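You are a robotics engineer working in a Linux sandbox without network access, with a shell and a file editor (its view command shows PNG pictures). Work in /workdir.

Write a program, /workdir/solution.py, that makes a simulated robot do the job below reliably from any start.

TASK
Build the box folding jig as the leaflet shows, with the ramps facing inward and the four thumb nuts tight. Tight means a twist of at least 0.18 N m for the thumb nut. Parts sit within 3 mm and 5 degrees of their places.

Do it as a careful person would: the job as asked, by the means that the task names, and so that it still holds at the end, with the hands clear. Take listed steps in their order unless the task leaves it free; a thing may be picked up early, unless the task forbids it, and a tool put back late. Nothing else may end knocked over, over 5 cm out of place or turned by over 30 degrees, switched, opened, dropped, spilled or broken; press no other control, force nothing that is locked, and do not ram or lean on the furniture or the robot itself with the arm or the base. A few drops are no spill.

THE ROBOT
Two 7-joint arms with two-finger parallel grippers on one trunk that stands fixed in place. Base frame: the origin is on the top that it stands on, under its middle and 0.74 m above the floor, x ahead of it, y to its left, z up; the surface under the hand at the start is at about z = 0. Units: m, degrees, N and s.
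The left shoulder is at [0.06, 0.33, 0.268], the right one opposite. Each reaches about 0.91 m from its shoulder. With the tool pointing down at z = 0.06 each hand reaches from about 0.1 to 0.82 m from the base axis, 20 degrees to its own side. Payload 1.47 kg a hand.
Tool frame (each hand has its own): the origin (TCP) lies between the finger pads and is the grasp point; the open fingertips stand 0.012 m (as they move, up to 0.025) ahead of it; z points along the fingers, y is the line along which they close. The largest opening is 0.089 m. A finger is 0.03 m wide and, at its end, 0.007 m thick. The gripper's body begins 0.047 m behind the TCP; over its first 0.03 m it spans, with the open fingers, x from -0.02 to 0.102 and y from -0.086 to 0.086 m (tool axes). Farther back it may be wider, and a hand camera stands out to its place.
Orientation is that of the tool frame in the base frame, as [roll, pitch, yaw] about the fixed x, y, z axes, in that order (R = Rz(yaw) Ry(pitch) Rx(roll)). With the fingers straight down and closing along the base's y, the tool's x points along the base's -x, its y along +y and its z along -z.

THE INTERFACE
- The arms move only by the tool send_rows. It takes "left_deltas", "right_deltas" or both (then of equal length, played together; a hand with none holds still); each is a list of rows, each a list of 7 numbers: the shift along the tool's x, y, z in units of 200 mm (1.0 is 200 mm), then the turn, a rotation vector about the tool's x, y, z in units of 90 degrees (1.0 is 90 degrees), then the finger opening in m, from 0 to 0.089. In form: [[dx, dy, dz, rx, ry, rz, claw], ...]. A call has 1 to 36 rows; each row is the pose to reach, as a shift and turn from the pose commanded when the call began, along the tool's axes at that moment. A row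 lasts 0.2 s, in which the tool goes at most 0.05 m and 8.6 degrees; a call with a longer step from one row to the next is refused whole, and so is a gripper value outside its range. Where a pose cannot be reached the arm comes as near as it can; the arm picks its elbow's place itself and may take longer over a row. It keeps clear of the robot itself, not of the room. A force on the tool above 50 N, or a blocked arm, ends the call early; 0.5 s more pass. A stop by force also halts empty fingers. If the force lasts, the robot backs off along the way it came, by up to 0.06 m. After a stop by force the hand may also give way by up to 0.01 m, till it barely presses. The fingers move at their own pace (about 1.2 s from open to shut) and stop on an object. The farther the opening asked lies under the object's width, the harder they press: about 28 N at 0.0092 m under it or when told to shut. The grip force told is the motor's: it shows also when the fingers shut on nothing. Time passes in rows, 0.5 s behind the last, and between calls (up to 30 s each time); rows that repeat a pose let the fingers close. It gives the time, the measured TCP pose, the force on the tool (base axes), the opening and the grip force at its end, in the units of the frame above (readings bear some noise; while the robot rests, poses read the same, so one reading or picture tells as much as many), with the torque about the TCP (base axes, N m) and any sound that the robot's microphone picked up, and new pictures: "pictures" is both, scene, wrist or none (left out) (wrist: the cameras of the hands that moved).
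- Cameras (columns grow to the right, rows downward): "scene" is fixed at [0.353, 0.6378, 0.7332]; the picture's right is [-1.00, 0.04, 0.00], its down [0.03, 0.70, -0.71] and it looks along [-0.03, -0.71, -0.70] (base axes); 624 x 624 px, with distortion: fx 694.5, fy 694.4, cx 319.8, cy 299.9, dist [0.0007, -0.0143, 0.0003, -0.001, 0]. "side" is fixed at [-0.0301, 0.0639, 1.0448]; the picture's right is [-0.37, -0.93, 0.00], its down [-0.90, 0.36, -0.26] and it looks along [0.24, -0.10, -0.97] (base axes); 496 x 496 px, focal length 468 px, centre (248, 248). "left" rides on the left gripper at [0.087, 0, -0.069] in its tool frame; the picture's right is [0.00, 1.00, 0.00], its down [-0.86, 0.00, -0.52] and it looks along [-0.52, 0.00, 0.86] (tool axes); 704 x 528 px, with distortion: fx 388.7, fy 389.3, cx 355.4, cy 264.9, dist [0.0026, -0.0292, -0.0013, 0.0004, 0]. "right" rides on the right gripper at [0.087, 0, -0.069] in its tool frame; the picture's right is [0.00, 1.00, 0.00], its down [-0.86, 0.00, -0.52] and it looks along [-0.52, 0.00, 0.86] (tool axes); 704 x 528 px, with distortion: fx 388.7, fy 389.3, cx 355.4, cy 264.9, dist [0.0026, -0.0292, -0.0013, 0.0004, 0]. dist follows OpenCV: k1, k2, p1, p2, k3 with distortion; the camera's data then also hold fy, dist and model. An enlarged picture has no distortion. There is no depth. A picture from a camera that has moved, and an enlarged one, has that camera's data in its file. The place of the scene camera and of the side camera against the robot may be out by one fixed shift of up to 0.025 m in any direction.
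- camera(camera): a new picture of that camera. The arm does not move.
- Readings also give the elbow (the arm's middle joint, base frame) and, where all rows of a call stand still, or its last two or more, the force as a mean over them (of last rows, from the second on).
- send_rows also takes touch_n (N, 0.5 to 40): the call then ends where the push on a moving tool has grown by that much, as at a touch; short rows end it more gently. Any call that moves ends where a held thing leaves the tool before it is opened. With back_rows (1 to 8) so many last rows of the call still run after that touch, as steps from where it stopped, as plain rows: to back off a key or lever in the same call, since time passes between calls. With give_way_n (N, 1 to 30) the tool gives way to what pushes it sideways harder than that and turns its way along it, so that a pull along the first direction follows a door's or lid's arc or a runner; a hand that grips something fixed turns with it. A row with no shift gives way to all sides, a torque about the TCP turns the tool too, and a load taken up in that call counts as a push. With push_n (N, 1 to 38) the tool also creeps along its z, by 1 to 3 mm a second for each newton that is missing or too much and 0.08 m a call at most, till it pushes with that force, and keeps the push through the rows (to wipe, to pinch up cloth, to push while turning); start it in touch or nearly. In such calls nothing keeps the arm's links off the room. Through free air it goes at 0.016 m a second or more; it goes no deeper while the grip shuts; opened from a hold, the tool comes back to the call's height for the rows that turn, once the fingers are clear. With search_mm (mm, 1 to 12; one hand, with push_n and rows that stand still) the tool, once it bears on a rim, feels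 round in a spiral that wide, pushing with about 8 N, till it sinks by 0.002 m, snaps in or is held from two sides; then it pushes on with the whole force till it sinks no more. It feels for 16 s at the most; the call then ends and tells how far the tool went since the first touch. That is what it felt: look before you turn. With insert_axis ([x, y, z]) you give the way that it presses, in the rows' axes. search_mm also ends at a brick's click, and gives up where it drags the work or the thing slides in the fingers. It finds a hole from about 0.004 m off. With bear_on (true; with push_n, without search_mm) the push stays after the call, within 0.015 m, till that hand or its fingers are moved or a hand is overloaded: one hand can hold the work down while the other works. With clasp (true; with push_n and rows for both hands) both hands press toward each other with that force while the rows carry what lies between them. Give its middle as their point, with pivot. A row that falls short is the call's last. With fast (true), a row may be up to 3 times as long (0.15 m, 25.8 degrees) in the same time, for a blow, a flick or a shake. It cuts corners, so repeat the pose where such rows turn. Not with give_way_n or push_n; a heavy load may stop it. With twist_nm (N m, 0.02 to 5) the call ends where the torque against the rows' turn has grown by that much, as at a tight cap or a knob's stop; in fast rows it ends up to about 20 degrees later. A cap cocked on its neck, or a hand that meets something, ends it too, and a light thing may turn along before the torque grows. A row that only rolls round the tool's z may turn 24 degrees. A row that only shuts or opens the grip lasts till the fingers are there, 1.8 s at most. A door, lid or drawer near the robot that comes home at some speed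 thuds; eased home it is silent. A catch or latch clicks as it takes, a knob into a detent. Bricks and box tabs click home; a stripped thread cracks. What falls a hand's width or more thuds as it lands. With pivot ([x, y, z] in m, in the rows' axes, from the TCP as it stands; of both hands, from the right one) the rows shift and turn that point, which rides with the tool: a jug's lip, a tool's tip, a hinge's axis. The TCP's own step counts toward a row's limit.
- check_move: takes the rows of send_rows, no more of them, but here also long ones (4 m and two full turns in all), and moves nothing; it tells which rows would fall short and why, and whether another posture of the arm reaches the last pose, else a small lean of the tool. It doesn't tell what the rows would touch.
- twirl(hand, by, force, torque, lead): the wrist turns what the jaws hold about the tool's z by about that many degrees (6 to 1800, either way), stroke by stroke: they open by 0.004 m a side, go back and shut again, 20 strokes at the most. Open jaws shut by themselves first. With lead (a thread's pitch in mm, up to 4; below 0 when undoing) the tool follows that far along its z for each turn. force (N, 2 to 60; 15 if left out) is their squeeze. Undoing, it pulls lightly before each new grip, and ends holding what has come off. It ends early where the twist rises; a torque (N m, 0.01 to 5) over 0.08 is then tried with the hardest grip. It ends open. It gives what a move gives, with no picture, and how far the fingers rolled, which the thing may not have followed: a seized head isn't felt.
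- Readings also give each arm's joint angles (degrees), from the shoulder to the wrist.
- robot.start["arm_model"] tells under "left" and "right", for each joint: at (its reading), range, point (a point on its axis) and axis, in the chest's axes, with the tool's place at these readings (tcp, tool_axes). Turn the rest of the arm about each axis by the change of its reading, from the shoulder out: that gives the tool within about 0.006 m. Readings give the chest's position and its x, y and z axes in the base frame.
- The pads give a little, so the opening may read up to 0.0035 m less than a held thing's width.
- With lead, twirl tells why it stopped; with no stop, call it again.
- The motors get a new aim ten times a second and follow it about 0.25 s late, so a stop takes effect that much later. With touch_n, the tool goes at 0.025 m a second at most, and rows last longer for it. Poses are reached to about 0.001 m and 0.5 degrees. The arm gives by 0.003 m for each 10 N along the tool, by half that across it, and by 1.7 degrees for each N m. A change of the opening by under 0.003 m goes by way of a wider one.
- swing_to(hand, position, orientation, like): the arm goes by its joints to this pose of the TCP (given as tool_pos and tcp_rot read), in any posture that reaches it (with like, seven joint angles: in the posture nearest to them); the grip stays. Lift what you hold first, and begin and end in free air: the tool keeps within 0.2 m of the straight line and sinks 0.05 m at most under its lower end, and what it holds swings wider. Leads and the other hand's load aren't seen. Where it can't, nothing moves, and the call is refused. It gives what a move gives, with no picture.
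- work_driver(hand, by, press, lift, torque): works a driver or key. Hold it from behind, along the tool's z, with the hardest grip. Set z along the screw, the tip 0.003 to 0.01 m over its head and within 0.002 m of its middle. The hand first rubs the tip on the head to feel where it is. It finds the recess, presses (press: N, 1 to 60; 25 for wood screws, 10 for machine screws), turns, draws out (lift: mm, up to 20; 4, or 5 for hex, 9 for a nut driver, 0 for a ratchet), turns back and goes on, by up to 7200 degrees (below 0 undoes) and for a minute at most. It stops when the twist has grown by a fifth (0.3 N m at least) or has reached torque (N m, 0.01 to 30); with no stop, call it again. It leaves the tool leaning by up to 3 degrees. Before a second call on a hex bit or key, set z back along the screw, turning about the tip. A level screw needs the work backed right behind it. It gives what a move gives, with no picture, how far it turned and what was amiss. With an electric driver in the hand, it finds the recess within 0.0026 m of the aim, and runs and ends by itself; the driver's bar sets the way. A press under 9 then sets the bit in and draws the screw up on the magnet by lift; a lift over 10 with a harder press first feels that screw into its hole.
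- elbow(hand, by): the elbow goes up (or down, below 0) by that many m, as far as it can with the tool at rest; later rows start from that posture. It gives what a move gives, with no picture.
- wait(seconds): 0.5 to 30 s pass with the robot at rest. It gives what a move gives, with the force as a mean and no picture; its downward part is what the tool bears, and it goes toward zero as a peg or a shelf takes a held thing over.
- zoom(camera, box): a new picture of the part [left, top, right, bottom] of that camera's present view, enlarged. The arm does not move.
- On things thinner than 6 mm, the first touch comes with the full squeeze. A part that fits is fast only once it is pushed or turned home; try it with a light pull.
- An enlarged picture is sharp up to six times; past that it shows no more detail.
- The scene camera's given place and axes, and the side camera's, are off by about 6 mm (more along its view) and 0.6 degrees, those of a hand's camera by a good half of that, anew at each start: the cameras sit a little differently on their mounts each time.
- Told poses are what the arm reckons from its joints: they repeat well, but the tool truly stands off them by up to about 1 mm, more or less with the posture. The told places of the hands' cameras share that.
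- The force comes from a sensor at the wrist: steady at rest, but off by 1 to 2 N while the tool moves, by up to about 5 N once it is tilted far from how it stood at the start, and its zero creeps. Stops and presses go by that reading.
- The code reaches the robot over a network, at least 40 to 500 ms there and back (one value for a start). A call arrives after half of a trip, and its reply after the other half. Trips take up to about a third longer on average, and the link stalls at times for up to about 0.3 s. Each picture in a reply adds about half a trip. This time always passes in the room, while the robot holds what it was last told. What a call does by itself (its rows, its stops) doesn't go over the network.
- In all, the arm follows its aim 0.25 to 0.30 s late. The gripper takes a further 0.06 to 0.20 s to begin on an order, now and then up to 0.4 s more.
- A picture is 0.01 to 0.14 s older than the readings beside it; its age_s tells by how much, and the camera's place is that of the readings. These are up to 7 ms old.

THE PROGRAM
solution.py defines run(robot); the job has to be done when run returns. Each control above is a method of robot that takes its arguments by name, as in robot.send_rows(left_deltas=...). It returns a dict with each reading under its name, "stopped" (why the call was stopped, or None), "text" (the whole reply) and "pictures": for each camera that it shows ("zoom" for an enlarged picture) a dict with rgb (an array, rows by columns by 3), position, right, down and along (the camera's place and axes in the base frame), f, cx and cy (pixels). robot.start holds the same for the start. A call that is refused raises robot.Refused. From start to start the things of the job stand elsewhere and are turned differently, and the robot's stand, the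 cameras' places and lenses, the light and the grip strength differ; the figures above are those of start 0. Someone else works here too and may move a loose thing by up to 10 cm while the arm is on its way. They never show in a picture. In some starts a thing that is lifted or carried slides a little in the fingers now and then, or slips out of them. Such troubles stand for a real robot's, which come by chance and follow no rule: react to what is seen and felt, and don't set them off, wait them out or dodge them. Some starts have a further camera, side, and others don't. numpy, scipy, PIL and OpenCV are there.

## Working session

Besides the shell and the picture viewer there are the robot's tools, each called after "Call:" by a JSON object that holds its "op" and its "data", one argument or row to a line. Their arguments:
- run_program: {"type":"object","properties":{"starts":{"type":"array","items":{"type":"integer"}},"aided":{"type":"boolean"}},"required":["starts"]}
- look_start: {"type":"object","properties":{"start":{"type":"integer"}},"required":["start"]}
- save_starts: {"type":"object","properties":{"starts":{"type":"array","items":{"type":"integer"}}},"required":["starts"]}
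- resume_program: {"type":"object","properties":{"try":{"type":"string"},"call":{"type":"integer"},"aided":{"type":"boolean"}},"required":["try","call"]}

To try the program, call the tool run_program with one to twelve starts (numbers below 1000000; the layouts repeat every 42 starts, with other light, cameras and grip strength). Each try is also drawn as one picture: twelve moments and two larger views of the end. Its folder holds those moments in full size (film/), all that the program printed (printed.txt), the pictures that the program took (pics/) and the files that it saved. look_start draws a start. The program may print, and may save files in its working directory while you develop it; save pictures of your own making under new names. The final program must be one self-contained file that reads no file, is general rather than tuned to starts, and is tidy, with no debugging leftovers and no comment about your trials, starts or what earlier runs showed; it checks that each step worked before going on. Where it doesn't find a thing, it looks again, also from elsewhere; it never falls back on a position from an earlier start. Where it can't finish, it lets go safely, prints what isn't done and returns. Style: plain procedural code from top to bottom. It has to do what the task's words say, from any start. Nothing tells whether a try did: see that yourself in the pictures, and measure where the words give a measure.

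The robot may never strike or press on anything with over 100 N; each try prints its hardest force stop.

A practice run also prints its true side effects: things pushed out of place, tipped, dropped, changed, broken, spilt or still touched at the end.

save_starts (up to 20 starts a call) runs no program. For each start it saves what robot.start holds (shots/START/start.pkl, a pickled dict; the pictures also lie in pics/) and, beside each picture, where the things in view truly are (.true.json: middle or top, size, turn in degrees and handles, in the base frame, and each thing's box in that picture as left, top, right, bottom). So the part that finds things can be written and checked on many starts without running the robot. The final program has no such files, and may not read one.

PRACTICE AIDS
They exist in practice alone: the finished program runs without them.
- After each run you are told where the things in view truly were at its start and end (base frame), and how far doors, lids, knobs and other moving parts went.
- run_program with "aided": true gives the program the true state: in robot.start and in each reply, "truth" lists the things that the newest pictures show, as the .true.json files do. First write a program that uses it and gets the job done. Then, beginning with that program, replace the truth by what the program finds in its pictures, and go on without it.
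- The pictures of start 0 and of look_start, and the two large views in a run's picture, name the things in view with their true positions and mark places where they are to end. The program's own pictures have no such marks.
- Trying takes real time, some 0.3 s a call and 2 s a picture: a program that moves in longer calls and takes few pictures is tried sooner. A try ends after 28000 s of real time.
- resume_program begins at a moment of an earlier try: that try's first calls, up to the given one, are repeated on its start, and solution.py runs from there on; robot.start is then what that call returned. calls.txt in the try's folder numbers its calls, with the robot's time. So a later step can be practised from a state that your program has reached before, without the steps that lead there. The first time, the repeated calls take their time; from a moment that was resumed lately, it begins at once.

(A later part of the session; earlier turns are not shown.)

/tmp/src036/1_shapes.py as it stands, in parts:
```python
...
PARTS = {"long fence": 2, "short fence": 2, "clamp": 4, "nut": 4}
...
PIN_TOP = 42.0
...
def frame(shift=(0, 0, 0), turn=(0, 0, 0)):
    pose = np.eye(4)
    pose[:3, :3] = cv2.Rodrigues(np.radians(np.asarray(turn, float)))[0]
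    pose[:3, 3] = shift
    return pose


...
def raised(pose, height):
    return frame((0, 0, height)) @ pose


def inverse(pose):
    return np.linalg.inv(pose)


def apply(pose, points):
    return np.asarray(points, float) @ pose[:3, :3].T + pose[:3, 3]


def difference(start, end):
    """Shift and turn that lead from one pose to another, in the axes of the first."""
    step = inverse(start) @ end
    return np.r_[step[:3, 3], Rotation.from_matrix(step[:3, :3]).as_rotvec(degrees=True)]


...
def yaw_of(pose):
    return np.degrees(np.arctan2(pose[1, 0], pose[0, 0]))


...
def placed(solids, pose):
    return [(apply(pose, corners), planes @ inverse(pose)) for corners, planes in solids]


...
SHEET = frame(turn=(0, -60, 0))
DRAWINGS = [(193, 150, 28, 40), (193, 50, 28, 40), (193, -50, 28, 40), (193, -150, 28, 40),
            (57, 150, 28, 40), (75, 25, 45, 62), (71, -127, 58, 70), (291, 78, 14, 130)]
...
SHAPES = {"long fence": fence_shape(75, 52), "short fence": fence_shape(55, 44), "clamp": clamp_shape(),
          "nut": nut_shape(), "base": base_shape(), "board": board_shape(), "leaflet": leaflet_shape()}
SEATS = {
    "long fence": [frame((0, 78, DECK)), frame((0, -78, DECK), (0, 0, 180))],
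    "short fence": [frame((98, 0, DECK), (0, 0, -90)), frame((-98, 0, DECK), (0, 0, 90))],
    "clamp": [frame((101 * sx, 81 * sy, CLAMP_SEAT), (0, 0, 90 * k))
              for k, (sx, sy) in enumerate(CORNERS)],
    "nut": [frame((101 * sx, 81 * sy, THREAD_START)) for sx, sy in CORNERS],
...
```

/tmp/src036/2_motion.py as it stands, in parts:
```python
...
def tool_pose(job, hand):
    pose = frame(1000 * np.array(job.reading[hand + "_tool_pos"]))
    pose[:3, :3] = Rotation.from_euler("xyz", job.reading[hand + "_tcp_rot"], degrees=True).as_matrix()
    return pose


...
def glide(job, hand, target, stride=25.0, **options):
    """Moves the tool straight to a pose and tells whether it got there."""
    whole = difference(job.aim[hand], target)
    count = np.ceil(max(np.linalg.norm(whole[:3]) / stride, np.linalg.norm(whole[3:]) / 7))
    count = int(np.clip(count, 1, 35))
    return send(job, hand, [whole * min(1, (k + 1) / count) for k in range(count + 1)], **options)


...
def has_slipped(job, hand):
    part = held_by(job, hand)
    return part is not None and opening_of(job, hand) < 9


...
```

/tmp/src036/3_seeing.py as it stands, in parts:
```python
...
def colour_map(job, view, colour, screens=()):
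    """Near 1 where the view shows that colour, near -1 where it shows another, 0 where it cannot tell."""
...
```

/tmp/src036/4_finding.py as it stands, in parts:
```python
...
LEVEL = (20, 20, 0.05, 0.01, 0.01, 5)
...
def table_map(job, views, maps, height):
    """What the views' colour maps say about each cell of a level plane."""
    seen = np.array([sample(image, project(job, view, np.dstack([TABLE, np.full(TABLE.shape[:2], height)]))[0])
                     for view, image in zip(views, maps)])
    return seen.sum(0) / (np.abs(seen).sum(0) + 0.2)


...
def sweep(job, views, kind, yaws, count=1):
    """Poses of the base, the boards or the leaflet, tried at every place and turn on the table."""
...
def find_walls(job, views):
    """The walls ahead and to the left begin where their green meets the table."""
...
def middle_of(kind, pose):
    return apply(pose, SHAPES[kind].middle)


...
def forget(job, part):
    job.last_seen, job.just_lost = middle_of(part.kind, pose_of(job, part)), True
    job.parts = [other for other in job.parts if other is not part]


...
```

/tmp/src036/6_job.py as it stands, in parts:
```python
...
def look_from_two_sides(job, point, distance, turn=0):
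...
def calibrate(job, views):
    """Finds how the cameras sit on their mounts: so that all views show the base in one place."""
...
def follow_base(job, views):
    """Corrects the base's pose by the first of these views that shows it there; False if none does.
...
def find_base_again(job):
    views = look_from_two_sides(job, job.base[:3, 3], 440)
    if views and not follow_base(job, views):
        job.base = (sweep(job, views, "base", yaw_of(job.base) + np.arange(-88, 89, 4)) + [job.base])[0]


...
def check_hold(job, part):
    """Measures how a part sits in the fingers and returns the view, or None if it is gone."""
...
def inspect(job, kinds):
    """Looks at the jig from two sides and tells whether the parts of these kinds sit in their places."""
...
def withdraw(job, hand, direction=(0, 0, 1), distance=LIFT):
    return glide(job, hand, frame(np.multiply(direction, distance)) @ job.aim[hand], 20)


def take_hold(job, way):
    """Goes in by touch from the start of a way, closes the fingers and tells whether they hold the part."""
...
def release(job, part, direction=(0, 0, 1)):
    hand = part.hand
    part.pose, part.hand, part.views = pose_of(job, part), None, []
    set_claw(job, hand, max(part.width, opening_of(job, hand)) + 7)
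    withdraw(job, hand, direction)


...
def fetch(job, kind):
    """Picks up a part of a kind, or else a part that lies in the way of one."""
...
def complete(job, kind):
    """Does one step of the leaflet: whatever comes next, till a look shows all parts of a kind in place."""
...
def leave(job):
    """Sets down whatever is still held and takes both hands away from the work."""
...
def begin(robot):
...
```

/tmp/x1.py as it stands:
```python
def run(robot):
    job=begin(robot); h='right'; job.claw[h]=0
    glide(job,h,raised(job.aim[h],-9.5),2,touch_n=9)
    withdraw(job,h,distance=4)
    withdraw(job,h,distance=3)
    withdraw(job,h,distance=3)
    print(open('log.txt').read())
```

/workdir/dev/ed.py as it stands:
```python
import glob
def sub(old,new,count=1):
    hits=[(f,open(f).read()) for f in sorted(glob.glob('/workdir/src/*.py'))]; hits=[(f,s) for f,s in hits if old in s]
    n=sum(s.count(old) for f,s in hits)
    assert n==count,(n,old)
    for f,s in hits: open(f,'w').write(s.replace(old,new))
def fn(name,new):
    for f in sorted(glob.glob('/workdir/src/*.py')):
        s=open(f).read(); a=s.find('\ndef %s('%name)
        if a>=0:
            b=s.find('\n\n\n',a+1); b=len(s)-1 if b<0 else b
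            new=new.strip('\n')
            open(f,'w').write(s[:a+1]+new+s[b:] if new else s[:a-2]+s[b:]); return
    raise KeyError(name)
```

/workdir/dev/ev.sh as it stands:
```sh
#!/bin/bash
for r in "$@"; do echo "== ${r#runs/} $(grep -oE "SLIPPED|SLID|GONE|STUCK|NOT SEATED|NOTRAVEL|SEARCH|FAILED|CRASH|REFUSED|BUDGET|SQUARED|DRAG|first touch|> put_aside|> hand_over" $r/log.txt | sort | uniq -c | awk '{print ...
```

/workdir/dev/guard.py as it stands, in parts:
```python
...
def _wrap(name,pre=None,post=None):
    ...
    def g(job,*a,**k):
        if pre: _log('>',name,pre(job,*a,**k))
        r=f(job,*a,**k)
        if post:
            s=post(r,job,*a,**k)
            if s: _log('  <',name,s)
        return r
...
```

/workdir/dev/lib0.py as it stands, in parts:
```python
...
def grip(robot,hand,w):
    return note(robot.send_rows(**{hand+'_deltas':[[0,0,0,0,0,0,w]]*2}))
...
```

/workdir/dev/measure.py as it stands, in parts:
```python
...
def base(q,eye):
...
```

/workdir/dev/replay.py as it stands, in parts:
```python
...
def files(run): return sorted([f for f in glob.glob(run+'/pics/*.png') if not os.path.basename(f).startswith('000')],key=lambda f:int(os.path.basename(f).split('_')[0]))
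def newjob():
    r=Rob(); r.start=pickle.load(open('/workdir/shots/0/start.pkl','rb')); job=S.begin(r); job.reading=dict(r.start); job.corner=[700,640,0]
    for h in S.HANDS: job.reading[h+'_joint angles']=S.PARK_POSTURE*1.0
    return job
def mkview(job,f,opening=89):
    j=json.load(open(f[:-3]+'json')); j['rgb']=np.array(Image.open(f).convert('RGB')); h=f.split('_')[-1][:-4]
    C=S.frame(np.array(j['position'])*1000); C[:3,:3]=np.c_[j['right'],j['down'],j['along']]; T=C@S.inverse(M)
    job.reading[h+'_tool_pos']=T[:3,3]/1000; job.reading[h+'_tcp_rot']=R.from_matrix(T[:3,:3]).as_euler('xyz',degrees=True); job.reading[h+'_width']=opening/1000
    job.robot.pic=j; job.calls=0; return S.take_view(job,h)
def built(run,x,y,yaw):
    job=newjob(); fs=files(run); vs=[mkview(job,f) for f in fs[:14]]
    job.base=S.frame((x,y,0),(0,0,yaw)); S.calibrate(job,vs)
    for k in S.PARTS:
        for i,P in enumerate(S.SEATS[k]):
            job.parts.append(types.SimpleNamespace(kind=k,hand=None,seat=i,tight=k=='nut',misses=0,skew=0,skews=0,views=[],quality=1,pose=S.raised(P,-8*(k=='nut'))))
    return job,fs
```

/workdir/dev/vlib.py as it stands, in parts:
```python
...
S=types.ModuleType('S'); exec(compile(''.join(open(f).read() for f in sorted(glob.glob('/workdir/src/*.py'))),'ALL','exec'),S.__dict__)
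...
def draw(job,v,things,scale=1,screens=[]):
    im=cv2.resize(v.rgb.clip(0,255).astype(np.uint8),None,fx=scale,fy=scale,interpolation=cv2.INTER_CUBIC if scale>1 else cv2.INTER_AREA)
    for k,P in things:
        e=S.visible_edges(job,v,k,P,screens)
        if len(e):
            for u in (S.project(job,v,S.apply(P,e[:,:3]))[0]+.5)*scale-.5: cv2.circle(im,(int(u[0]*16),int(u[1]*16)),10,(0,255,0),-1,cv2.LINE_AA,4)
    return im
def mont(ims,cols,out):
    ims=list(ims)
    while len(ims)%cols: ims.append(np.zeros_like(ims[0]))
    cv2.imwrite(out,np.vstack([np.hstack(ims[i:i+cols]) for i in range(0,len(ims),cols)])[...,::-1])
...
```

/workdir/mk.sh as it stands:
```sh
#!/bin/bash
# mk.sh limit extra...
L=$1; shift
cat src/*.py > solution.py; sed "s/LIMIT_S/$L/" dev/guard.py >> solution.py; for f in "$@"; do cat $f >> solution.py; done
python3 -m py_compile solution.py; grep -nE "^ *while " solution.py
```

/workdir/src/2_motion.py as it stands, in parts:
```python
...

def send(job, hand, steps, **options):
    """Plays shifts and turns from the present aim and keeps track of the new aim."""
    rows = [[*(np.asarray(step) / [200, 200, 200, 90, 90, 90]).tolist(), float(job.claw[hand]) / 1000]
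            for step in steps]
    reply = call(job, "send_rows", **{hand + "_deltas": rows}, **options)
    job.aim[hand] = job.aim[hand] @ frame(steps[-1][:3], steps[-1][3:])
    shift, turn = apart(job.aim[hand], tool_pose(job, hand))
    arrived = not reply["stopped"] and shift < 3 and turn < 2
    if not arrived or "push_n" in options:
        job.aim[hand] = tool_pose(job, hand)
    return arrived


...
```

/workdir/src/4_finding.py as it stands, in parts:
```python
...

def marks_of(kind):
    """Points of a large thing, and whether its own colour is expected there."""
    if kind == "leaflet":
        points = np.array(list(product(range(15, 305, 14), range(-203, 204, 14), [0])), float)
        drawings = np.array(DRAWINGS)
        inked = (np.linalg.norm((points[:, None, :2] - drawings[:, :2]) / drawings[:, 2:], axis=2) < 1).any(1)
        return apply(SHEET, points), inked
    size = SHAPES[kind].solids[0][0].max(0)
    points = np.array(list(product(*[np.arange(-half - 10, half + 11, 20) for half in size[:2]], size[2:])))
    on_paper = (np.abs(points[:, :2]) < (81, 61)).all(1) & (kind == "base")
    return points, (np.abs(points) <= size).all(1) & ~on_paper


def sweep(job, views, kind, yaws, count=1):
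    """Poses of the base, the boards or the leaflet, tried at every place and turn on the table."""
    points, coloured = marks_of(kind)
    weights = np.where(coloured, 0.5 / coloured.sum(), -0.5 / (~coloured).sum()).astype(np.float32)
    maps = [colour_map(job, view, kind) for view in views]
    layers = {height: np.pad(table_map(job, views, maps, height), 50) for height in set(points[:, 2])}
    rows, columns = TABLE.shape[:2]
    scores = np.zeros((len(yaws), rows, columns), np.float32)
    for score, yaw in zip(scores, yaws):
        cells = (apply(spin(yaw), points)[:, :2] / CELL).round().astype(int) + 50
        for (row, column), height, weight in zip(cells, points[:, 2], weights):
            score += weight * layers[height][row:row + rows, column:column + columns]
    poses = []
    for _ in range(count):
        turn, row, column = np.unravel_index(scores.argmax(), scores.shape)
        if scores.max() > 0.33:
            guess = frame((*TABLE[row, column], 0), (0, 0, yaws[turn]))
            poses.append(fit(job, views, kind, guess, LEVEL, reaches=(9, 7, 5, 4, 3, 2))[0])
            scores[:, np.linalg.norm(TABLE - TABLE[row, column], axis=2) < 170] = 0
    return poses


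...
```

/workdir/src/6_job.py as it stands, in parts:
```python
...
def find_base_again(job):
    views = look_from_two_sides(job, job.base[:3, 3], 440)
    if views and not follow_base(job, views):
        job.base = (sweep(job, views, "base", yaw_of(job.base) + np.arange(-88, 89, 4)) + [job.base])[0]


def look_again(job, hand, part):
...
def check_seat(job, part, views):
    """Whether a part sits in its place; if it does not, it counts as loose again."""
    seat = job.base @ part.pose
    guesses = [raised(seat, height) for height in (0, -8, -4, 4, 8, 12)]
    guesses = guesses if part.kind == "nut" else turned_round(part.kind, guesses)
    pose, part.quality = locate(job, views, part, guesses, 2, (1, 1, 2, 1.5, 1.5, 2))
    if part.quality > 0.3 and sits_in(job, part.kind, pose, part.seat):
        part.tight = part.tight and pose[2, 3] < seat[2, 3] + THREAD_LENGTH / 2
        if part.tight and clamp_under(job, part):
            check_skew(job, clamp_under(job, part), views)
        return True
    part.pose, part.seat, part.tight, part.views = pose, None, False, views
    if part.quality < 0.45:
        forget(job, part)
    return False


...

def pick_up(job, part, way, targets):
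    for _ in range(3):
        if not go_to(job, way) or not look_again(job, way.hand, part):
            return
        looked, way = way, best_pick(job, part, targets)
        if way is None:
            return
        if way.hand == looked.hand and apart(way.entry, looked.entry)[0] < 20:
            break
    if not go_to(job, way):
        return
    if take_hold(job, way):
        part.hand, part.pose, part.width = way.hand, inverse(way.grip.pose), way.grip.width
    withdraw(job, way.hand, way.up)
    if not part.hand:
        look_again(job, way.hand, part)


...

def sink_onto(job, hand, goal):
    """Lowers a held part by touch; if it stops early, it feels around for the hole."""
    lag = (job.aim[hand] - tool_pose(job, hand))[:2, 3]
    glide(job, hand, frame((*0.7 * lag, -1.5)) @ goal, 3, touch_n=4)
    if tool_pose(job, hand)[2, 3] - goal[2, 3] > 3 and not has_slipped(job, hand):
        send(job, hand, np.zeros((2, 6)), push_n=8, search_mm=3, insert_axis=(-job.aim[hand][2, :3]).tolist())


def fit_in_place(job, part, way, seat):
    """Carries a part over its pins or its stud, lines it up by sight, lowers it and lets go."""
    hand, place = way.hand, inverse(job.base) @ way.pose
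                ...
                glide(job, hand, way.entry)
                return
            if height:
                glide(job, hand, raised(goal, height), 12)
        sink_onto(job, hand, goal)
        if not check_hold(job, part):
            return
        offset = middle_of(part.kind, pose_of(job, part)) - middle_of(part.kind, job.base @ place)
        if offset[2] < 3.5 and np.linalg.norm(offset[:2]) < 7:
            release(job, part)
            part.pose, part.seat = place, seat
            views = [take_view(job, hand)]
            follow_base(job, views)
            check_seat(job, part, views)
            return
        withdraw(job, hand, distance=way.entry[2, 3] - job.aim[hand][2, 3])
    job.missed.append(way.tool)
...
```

View /tmp/m.png

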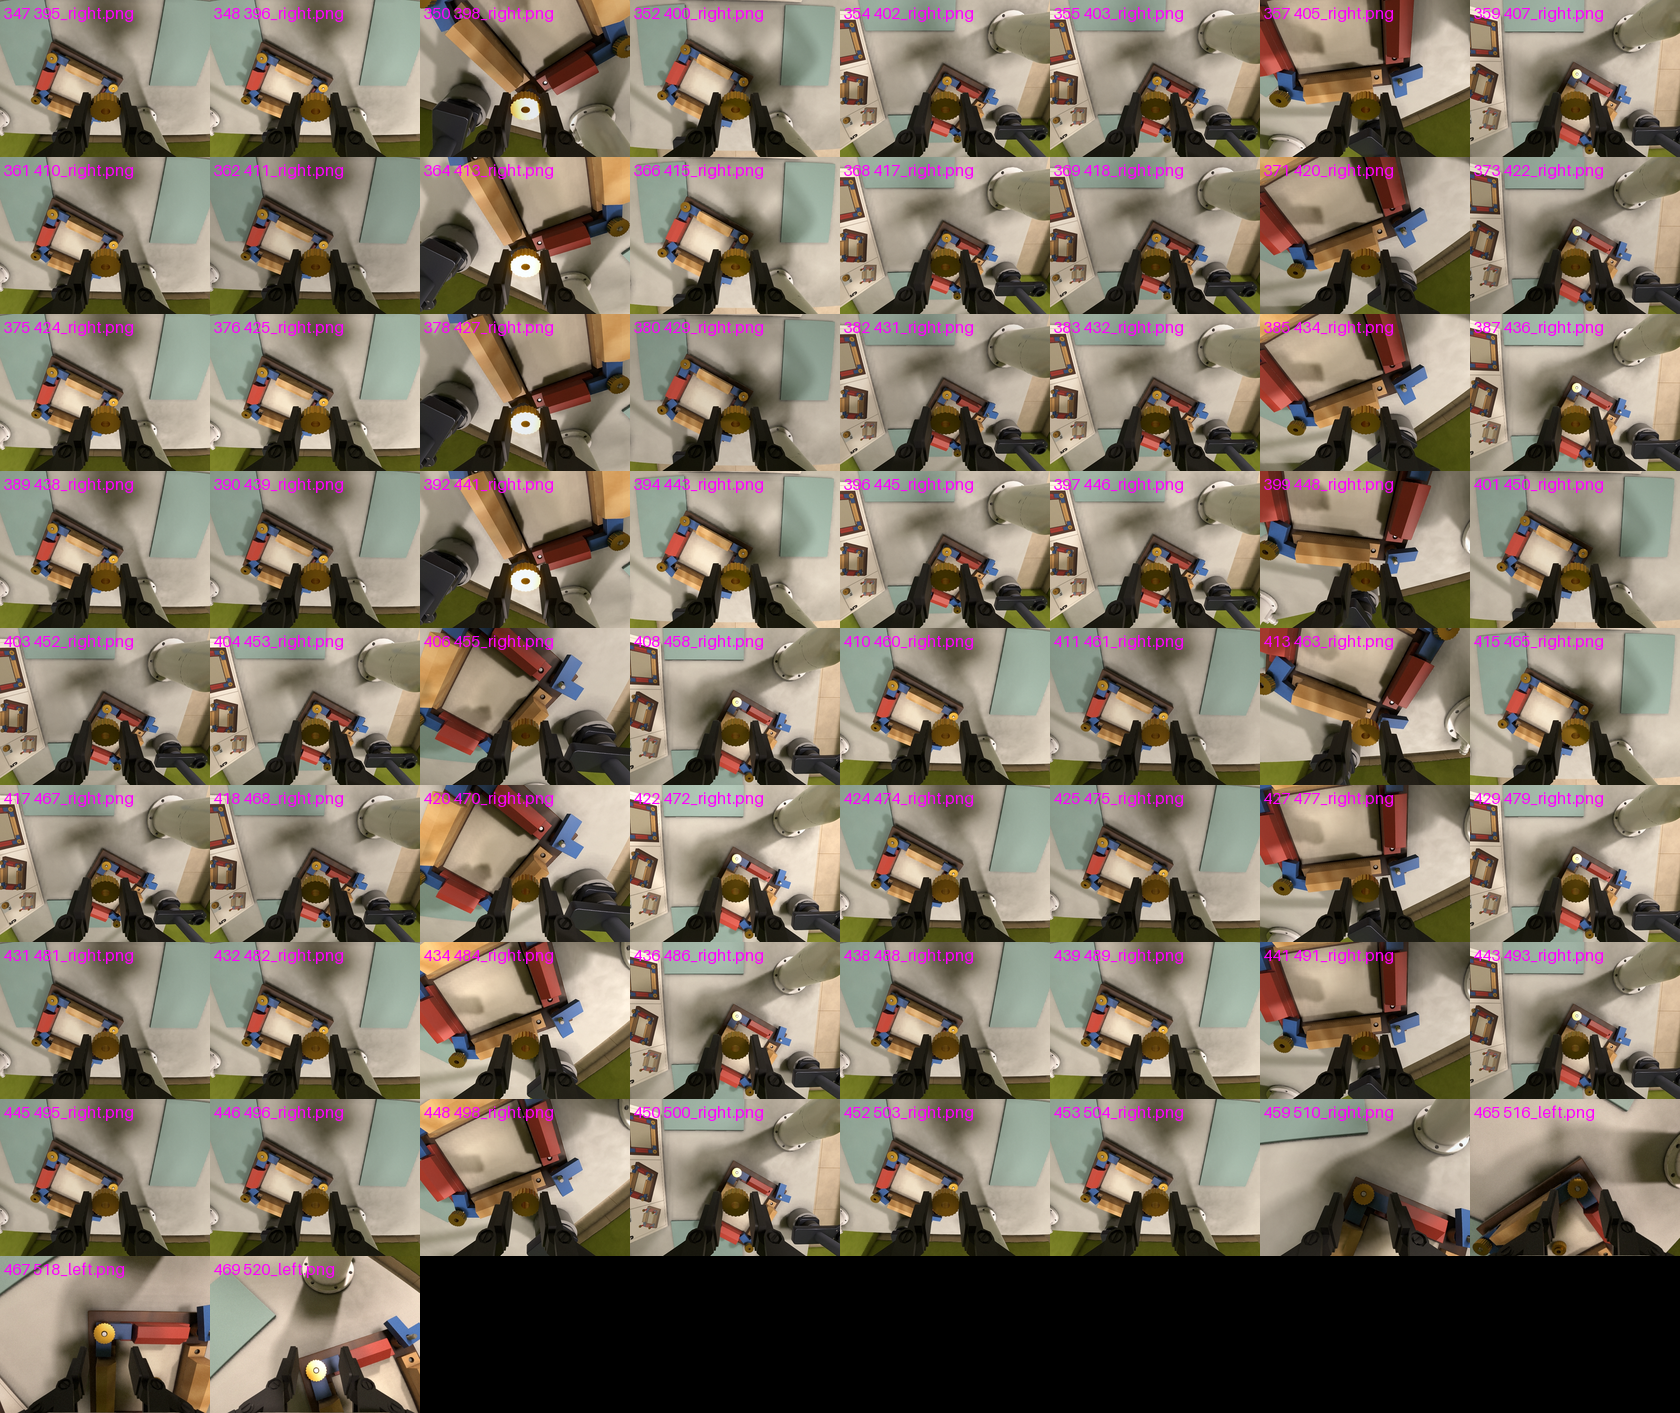

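```bash
cd /workdir && cat > /tmp/e2.py <<'EOF'
import sys; sys.path.insert(0,'dev')
from ed import *
fn('sink_onto','''
def sink_onto(job, hand, goal):
    """Lowers a held part by touch. If it stops early it gets a firmer push, and then feels around for the hole."""
    lag = (job.aim[hand] - tool_pose(job, hand))[:2, 3]
    for stride, force in ((3, 4), (2, 9)):
        glide(job, hand, frame((*0.7 * lag, -1.5)) @ goal, stride, touch_n=force)
        if tool_pose(job, hand)[2, 3] - goal[2, 3] < 3 or has_slipped(job, hand):
            return
    send(job, hand, np.zeros((2, 6)), push_n=8, search_mm=3, insert_axis=(-job.aim[hand][2, :3]).tolist())
''')
sub('''def send(job, hand, steps''','''def upward_force(job, hand):
    return job.reading[hand + "_ft_force"][2]


def send(job, hand, steps''')
sub('''def pick_up(job, part, way, targets):''','''def hangs_fast(job, hand, force_when_free):
    """Tries with a light pull whether what the fingers hold is caught on the jig and would lift it."""
    withdraw(job, hand, distance=5)
    if force_when_free - upward_force(job, hand) < 6:
        return False
    withdraw(job, hand, distance=-5)
    return True


def pick_up(job, part, way, targets):''')
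sub('''    if take_hold(job, way):
        part.hand, part.pose, part.width = way.hand, inverse(way.grip.pose), way.grip.width
    withdraw(job, way.hand, way.up)
''','''    force_when_free, on_jig = upward_force(job, way.hand), middle_of(part.kind, part.pose)[2] > PIN_TOP
    if take_hold(job, way):
        part.hand, part.pose, part.width = way.hand, inverse(way.grip.pose), way.grip.width
        if on_jig and hangs_fast(job, way.hand, force_when_free):
            release(job, part, way.up)
            forget(job, part)
            find_base_again(job)
            return
    withdraw(job, way.hand, way.up)
''')
sub('''        sink_onto(job, hand, goal)
''','''        force_when_free = upward_force(job, hand)
        sink_onto(job, hand, goal)
''')
sub("        if offset[2] < 3.5 and np.linalg.norm(offset[:2]) < 7:","        if (offset[2] < 3.5 and np.linalg.norm(offset[:2]) < 7) or hangs_fast(job, hand, force_when_free):")
sub("(1, 1, 2, 1.5, 1.5, 2))","(1, 1, 2, 0.6, 0.6, 2))")
fn('marks_of','''
def marks_of(job, kind):
    """Points of a large thing, the colour to look for at each, and whether it is expected there.
    On the base, the parts that sit in their places count with their own tops and colours."""
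    if kind == "leaflet":
        points = np.array(list(product(range(15, 305, 14), range(-203, 204, 14), [0])), float)
        drawings = np.array(DRAWINGS)
        inked = (np.linalg.norm((points[:, None, :2] - drawings[:, :2]) / drawings[:, 2:], axis=2) < 1).any(1)
        return apply(SHEET, points), [kind] * len(points), inked
    size = SHAPES[kind].solids[0][0].max(0)
    points = np.array(list(product(*[np.arange(-half - 10, half + 11, 20) for half in size[:2]], size[2:])))
    on_paper = (np.abs(points[:, :2]) < (81, 61)).all(1) & (kind == "base")
    colours, expected = np.full(len(points), kind, object), (np.abs(points) <= size).all(1) & ~on_paper
    for part in job.parts:
        if kind == "base" and part.seat is not None:
            for corners, _ in placed(SHAPES[part.kind].solids, part.pose):
                under = (points > corners.min(0))[:, :2].all(1) & (points < corners.max(0)).all(1)
                points[under, 2], colours[under] = corners[:, 2].max().round(), part.kind
    return points, colours, expected
''')
sub('''    points, coloured = marks_of(kind)
    weights = np.where(coloured, 0.5 / coloured.sum(), -0.5 / (~coloured).sum()).astype(np.float32)
    maps = [colour_map(job, view, kind) for view in views]
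    layers = {height: np.pad(table_map(job, views, maps, height), 50) for height in set(points[:, 2])}
''','''    points, colours, expected = marks_of(job, kind)
    weights = np.where(expected, 0.5 / expected.sum(), -0.5 / (~expected).sum()).astype(np.float32)
    maps = {colour: [colour_map(job, view, colour) for view in views] for colour in set(colours)}
    layers = {(colour, height): np.pad(table_map(job, views, maps[colour], height), 50)
              for colour, height in set(zip(colours, points[:, 2]))}
''')
sub('''        for (row, column), height, weight in zip(cells, points[:, 2], weights):
            score += weight * layers[height][row''','''        for (row, column), colour, height, weight in zip(cells, colours, points[:, 2], weights):
            score += weight * layers[colour, height][row''')
EOF
python3 /tmp/e2.py && cat > /tmp/t5.py <<'EOF'
import sys; sys.path.insert(0,'dev')
from replay import *
ims=[]
job,fs=built('runs/036_start214',255,-170,98); b0=job.base
job.parts=[p for p in job.parts if not(p.kind=='nut' and p.seat in (0,))]
f=lambda n: glob.glob('runs/036_start214/pics/%d_*.png'%n)[0]
for pair,op in (((370,372),89),((386,388),29),((393,395),29)):
    job.base=b0; vs=[mkview(job,f(n),op) for n in pair]
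    print('follow',S.follow_base(job,vs)); job.base=b0; vs=[mkview(job,f(n),op) for n in pair]
    of=S.fit; g=[]
    def fit(*a,**k): r=of(*a,**k); g.append((a[3][:2,3],round(S.yaw_of(a[3]),1),r[0][:2,3],round(S.yaw_of(r[0]),1),round(r[1],2))); return r
    S.fit=fit
    t=time.time(); r=S.sweep(job,vs,'base',S.yaw_of(b0)+np.arange(-88,89,4)); job.base=r[0]
    print(S.follow_base(job,vs),time.time()-t); S.fit=of
    for x in g: print('  ',*x)
    ims+=[draw(job,v,[('base',job.base)],.75) for v in vs]
mont(ims,2,'/tmp/m.png')
EOF
python3 /tmp/t5.py
```

```text
follow False
True 0.5672183036804199
   [228. -72.] 62.4 [226.84 -70.24] 62.1 0.19
   [226.84 -70.24] 62.1 [225.03 -69.42] 61.5 0.4
   [226.84 -70.24] 62.1 [225.09 -67.9 ] 61.9 0.44
follow False
False 0.537219762802124
   [228. -72.] 62.4 [226.73 -69.4 ] 62.4 0.18
   [226.73 -69.4 ] 62.4 [226.3  -67.64] 62.3 0.35
   [226.73 -69.4 ] 62.4 [225.31 -69.01] 62.2 0.33
follow False
False 0.5592687129974365
   [228. -72.] 62.4 [227.23 -72.14] 62.2 0.16
   [227.23 -72.14] 62.2 [225.23 -71.37] 62.5 0.19
   [227.23 -72.14] 62.2 [223.61 -69.5 ] 61.3 0.35
```

View /tmp/m.png

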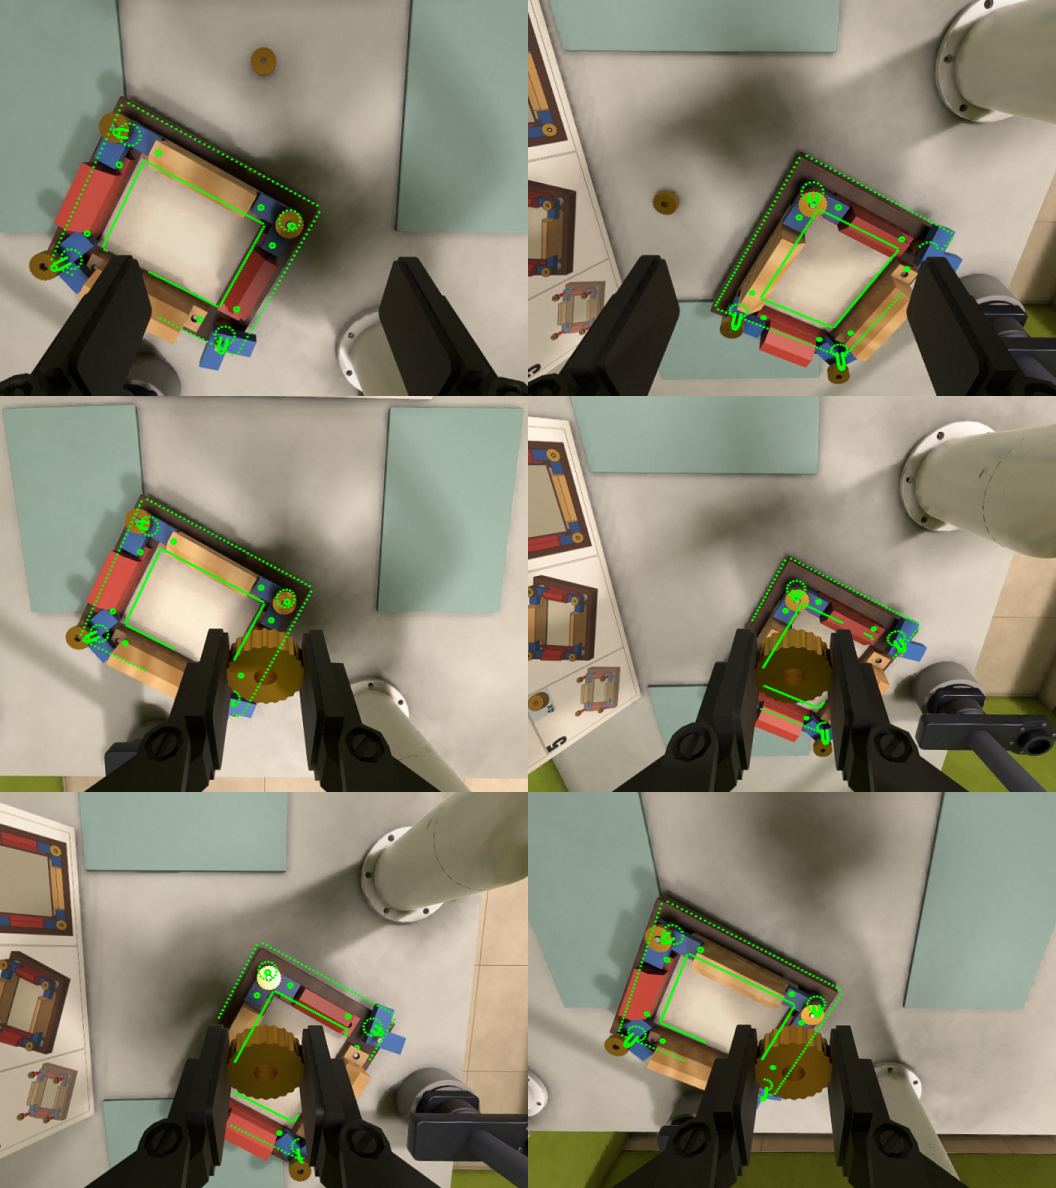

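```bash
cd /workdir && cat > /tmp/e3.py <<'EOF'
import sys; sys.path.insert(0,'dev')
from ed import *
sub('''+ [job.base])[0]
''','''+ [job.base])[0]
        follow_base(job, views)
''')
EOF
python3 /tmp/e3.py; cat > /tmp/t4.py <<'EOF'
import sys; sys.path.insert(0,'dev')
from replay import *
B={193:(348,-270,90),197:(348,130,90),182:(315,-64,171),184:(348,130,90),178:(253,136,178),185:(298,-220,90),202:(283,-275,13),173:(348,30,90),175:(348,130,90),188:(348,30,90),207:(348,-170,90)}
for n in list(B)[int(sys.argv[1])::2]:
  job,fs=built('runs/036_start%d'%n,*B[n]); b0=job.base; out=[]
  vs=[mkview(job,f) for f in fs[-2:]]; yaws=S.yaw_of(b0)+np.arange(-88,89,4)+21.7
  parts=job.parts; job.parts=[]; r=S.sweep(job,vs,'base',yaws); job.parts=parts
  out.append(S.difference(b0,r[0])[[0,1,5]] if r else None)
  job.base=S.sweep(job,vs,'base',yaws)[0]; out.append(S.difference(b0,job.base)[[0,1,5]])
  ok=S.follow_base(job,vs); out.append(S.difference(b0,job.base)[[0,1,5]])
  print(n,'old',out[0],'new',out[1],ok,out[2],flush=True)
EOF
(OMP_NUM_THREADS=1 python3 /tmp/t4.py 0 & OMP_NUM_THREADS=1 python3 /tmp/t4.py 1; wait)
```

```text
193 old None new [-6.28  4.56 -1.96] False [-6.28  4.56 -1.96]
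197 old None new [-8.92  3.79  1.96] False [-8.92  3.79  1.96]
182 old None new [-7.7  -2.58  1.59] False [-7.7  -2.58  1.59]
184 old None new [9.36 2.77 1.37] False [9.36 2.77 1.37]
178 old None new [0.54 3.24 1.31] True [ 0.62 -0.12  0.22]
185 old None new [-9.53  2.48 -1.82] False [-9.53  2.48 -1.82]
202 old None new [2.24 2.3  1.75] True [0.53 1.88 1.36]
173 old None new [ 3.81 -4.47 -2.95] False [ 3.81 -4.47 -2.95]
175 old None new [-10.28  -3.33   1.64] False [-10.28  -3.33   1.64]
188 old None new [ 6.33 -7.31  1.63] False [ 6.33 -7.31  1.63]
207 old None new [7.98 5.24 1.27] False [7.98 5.24 1.27]
```

```bash
cd /workdir && cat > /tmp/e3.py <<'EOF'
import sys; sys.path.insert(0,'dev')
from ed import *
fn('find_base_again','''
def find_base_again(job):
    """Looks for the base afresh, with the parts that sit on it by now."""
    views = look_from_two_sides(job, job.base[:3, 3], 440)
    if views and not follow_base(job, views):
        fitted = [body for part in job.parts if part.seat is not None
                  for body in placed(SHAPES[part.kind].solids, part.pose)]
        starts = [rough @ frame((7 * x, 7 * y, 0), (0, 0, 2 * yaw))
                  for rough in sweep(job, views, "base", yaw_of(job.base) + np.arange(-88, 89, 4))
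                  for x, y, yaw in product((-1, 0, 1), repeat=3)]
        fits = [fit(job, views, "base", start, LEVEL, placed(fitted, start)) for start in starts]
        job.base = max(fits, key=lambda result: result[1], default=(job.base, 0))[0]
''')
EOF
python3 /tmp/e3.py; cat > /tmp/t4.py <<'EOF'
import sys; sys.path.insert(0,'dev')
from replay import *
B={193:(348,-270,90),197:(348,130,90),182:(315,-64,171),184:(348,130,90),178:(253,136,178),185:(298,-220,90),202:(283,-275,13),173:(348,30,90),175:(348,130,90),188:(348,30,90),207:(348,-170,90)}
for n in list(B)[int(sys.argv[1])::2]:
  job,fs=built('runs/036_start%d'%n,*B[n]); b0=job.base
  vs=[mkview(job,f) for f in fs[-2:]]; S.look_from_two_sides=lambda *a: vs
  job.base=b0@S.frame((60,-40,0),(0,0,21.7)); t=time.time(); S.find_base_again(job)
  print(n,S.difference(b0,job.base)[[0,1,5]],'%.1f s'%(time.time()-t),S.follow_base(job,vs),flush=True)
EOF
(OMP_NUM_THREADS=1 python3 /tmp/t4.py 0 & OMP_NUM_THREADS=1 python3 /tmp/t4.py 1; wait)
```

```text
193 [ 0.13 -2.28  0.07] 4.3 s True
197 [-0.18 -3.22  0.11] 4.5 s True
182 [ 0.7  -0.91 -0.31] 4.4 s True
184 [ 0.48  0.56 -0.15] 5.4 s True
178 [ 0.43 -2.12 -0.29] 3.4 s True
185 [-0.47 -3.25 -0.11] 4.2 s True
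202 [1.06 1.88 1.61] 3.7 s True
173 [ 0.37  0.89 -0.48] 4.0 s True
175 [ 0.35 -2.23  0.09] 5.2 s True
188 [-0.15  0.3  -0.09] 4.1 s True
207 [ 0.23  0.26 -0.18] 3.9 s True
```

```bash
cd /workdir && cat > /tmp/t6.py <<'EOF'
import sys,base64; sys.path.insert(0,'dev')
from replay import *
job=newjob(); fs=files('runs/036_start214'); vs=[mkview(job,f) for f in fs[:14]]
job.base=S.frame((255,-170,0),(0,0,98)); S.find_walls(job,vs[:8]); S.calibrate(job,vs)
lf=S.sweep(job,vs,'leaflet',range(-45,46,3)); bs=S.sweep(job,vs,'board',range(0,180,3),2)
print(job.corner,[p[:2,3] for p in lf+bs],[(job.base@s)[:2,3] for s in S.SEATS['nut']])
st=dict(base=job.base,mounts=job.mounts,casts=job.casts,corner=job.corner,leaflet=[b for p in lf for b in S.placed(S.SHAPES['leaflet'].solids,p)],boards=[b for p in bs for b in S.placed(S.SHAPES['board'].solids,p)])
open('/tmp/x1.py','w').write('''
import base64
_wrap('hangs_fast',None,lambda r,job,*a:'PULL %%s'%%r)
def _run(robot):
    job=begin(robot); h='right'; job.claw[h]=0
    vars(job).update(_pickle.loads(base64.b64decode(%r)))
    mk=lambda k,i,P: SimpleNamespace(kind=k,hand=None,seat=i,tight=k=='nut',misses=0,skew=0,skews=0,views=[],quality=1,pose=P)
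    for k in PARTS:
        for i,P in enumerate(SEATS[k]):
            if k!='nut' or i in (2,3): job.parts.append(mk(k,i,raised(P,-8*(k=='nut'))))
    nut=mk('nut',None,inverse(tool_pose(job,h))@raised(job.base@SEATS['nut'][0],8)); nut.hand=h; nut.tight=False; nut.width=29.5; job.parts.append(nut)
    send(job,h,np.zeros((2,6)),push_n=8,search_mm=3,insert_axis=(-job.aim[h][2,:3]).tolist())
    check_hold(job,nut)
    if not hangs_fast(job,h,0): return
    release(job,nut)
    fetch(job,'nut')
    job.base=job.base@frame((30,-25,0),(0,0,10))
    complete(job,'nut'); print(inspect(job,PARTS)); leave(job)
'''%base64.b64encode(pickle.dumps(st)))
EOF
python3 /tmp/t6.py && ./mk.sh 1200 /tmp/x1.py && cat dev/ev.sh
```

```text
[np.float64(736.0), np.float64(718.0), 0] [array([ 516.99, -178.83]), array([ 367.2 , -424.72]), array([364.96,  84.37])] [array([159.11, -81.55]), array([ 188.66, -281.38]), array([ 348.92, -257.68]), array([319.37, -57.86])]
```

Call:
{"op": "resume_program", "data": {
  "try": "036_start214",
  "call": 311
}}

```text
start 214: the program crashed; ended at 1712 s after 294 calls; force stops 0; side effects: jig nut3 is still touched; picture: runs/039_start214/film.png
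truly, at the start (base frame, m): jig base middle [0.255, -0.17, 0.036], turned 98.0 degrees; long fence middle [0.495, 0.182, 0.033], turned -112.0 degrees; short fence middle [0.346, 0.088, 0.03], turned 86.0 degrees; long fence middle [0.216, 0.187, 0.026], turned -160.0 degrees; short fence middle [0.192, 0.038, 0.027], turned -28.0 degrees; corner clamp middle [0.422, -0.387, 0.014], turned 150.0 degrees; corner clamp middle [0.434, -0.566, 0.006], turned 89.0 degrees; corner clamp middle [0.134, -0.447, 0.006], turned 27.0 degrees; corner clamp middle [0.252, -0.416, 0.014], turned -128.0 degrees; thumb nut middle [0.348, -0.521, 0.012], turned -72.0 degrees; thumb nut middle [0.257, -0.579, 0.007], turned -86.0 degrees; thumb nut middle [0.269, -0.504, 0.015], turned 13.0 degrees; thumb nut middle [0.432, -0.164, 0.007], turned -46.0 degrees; jig leaflet middle [0.617, -0.181, 0.133], turned -91.0 degrees; clamp board middle [0.368, -0.425, 0.004], turned -90.0 degrees; fence board middle [0.368, 0.085, 0.004], turned -90.0 degrees
truly, at the end (base frame, m): jig base middle [0.255, -0.17, 0.036], turned 99.0 degrees; long fence middle [0.178, -0.181, 0.054], turned 99.0 degrees; short fence middle [0.269, -0.267, 0.05], turned -171.0 degrees; long fence middle [0.332, -0.158, 0.054], turned -82.0 degrees; short fence middle [0.24, -0.073, 0.05], turned 8.0 degrees; corner clamp middle [0.308, -0.075, 0.05], turned 9.0 degrees; corner clamp middle [0.334, -0.245, 0.05], turned -82.0 degrees; corner clamp middle [0.202, -0.265, 0.05], turned -171.0 degrees; corner clamp middle [0.177, -0.094, 0.05], turned 98.0 degrees; thumb nut middle [0.32, -0.058, 0.063], turned 52.0 degrees; thumb nut middle [0.16, -0.082, 0.069], turned -61.0 degrees; thumb nut middle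 [0.35, -0.258, 0.063], turned 50.0 degrees; thumb nut middle [0.162, -0.083, 0.083], turned -7.0 degrees; fence board middle [0.368, 0.085, 0.004], turned -90.0 degrees; clamp board middle [0.368, -0.425, 0.004], turned -90.0 degrees
dev time budget
```

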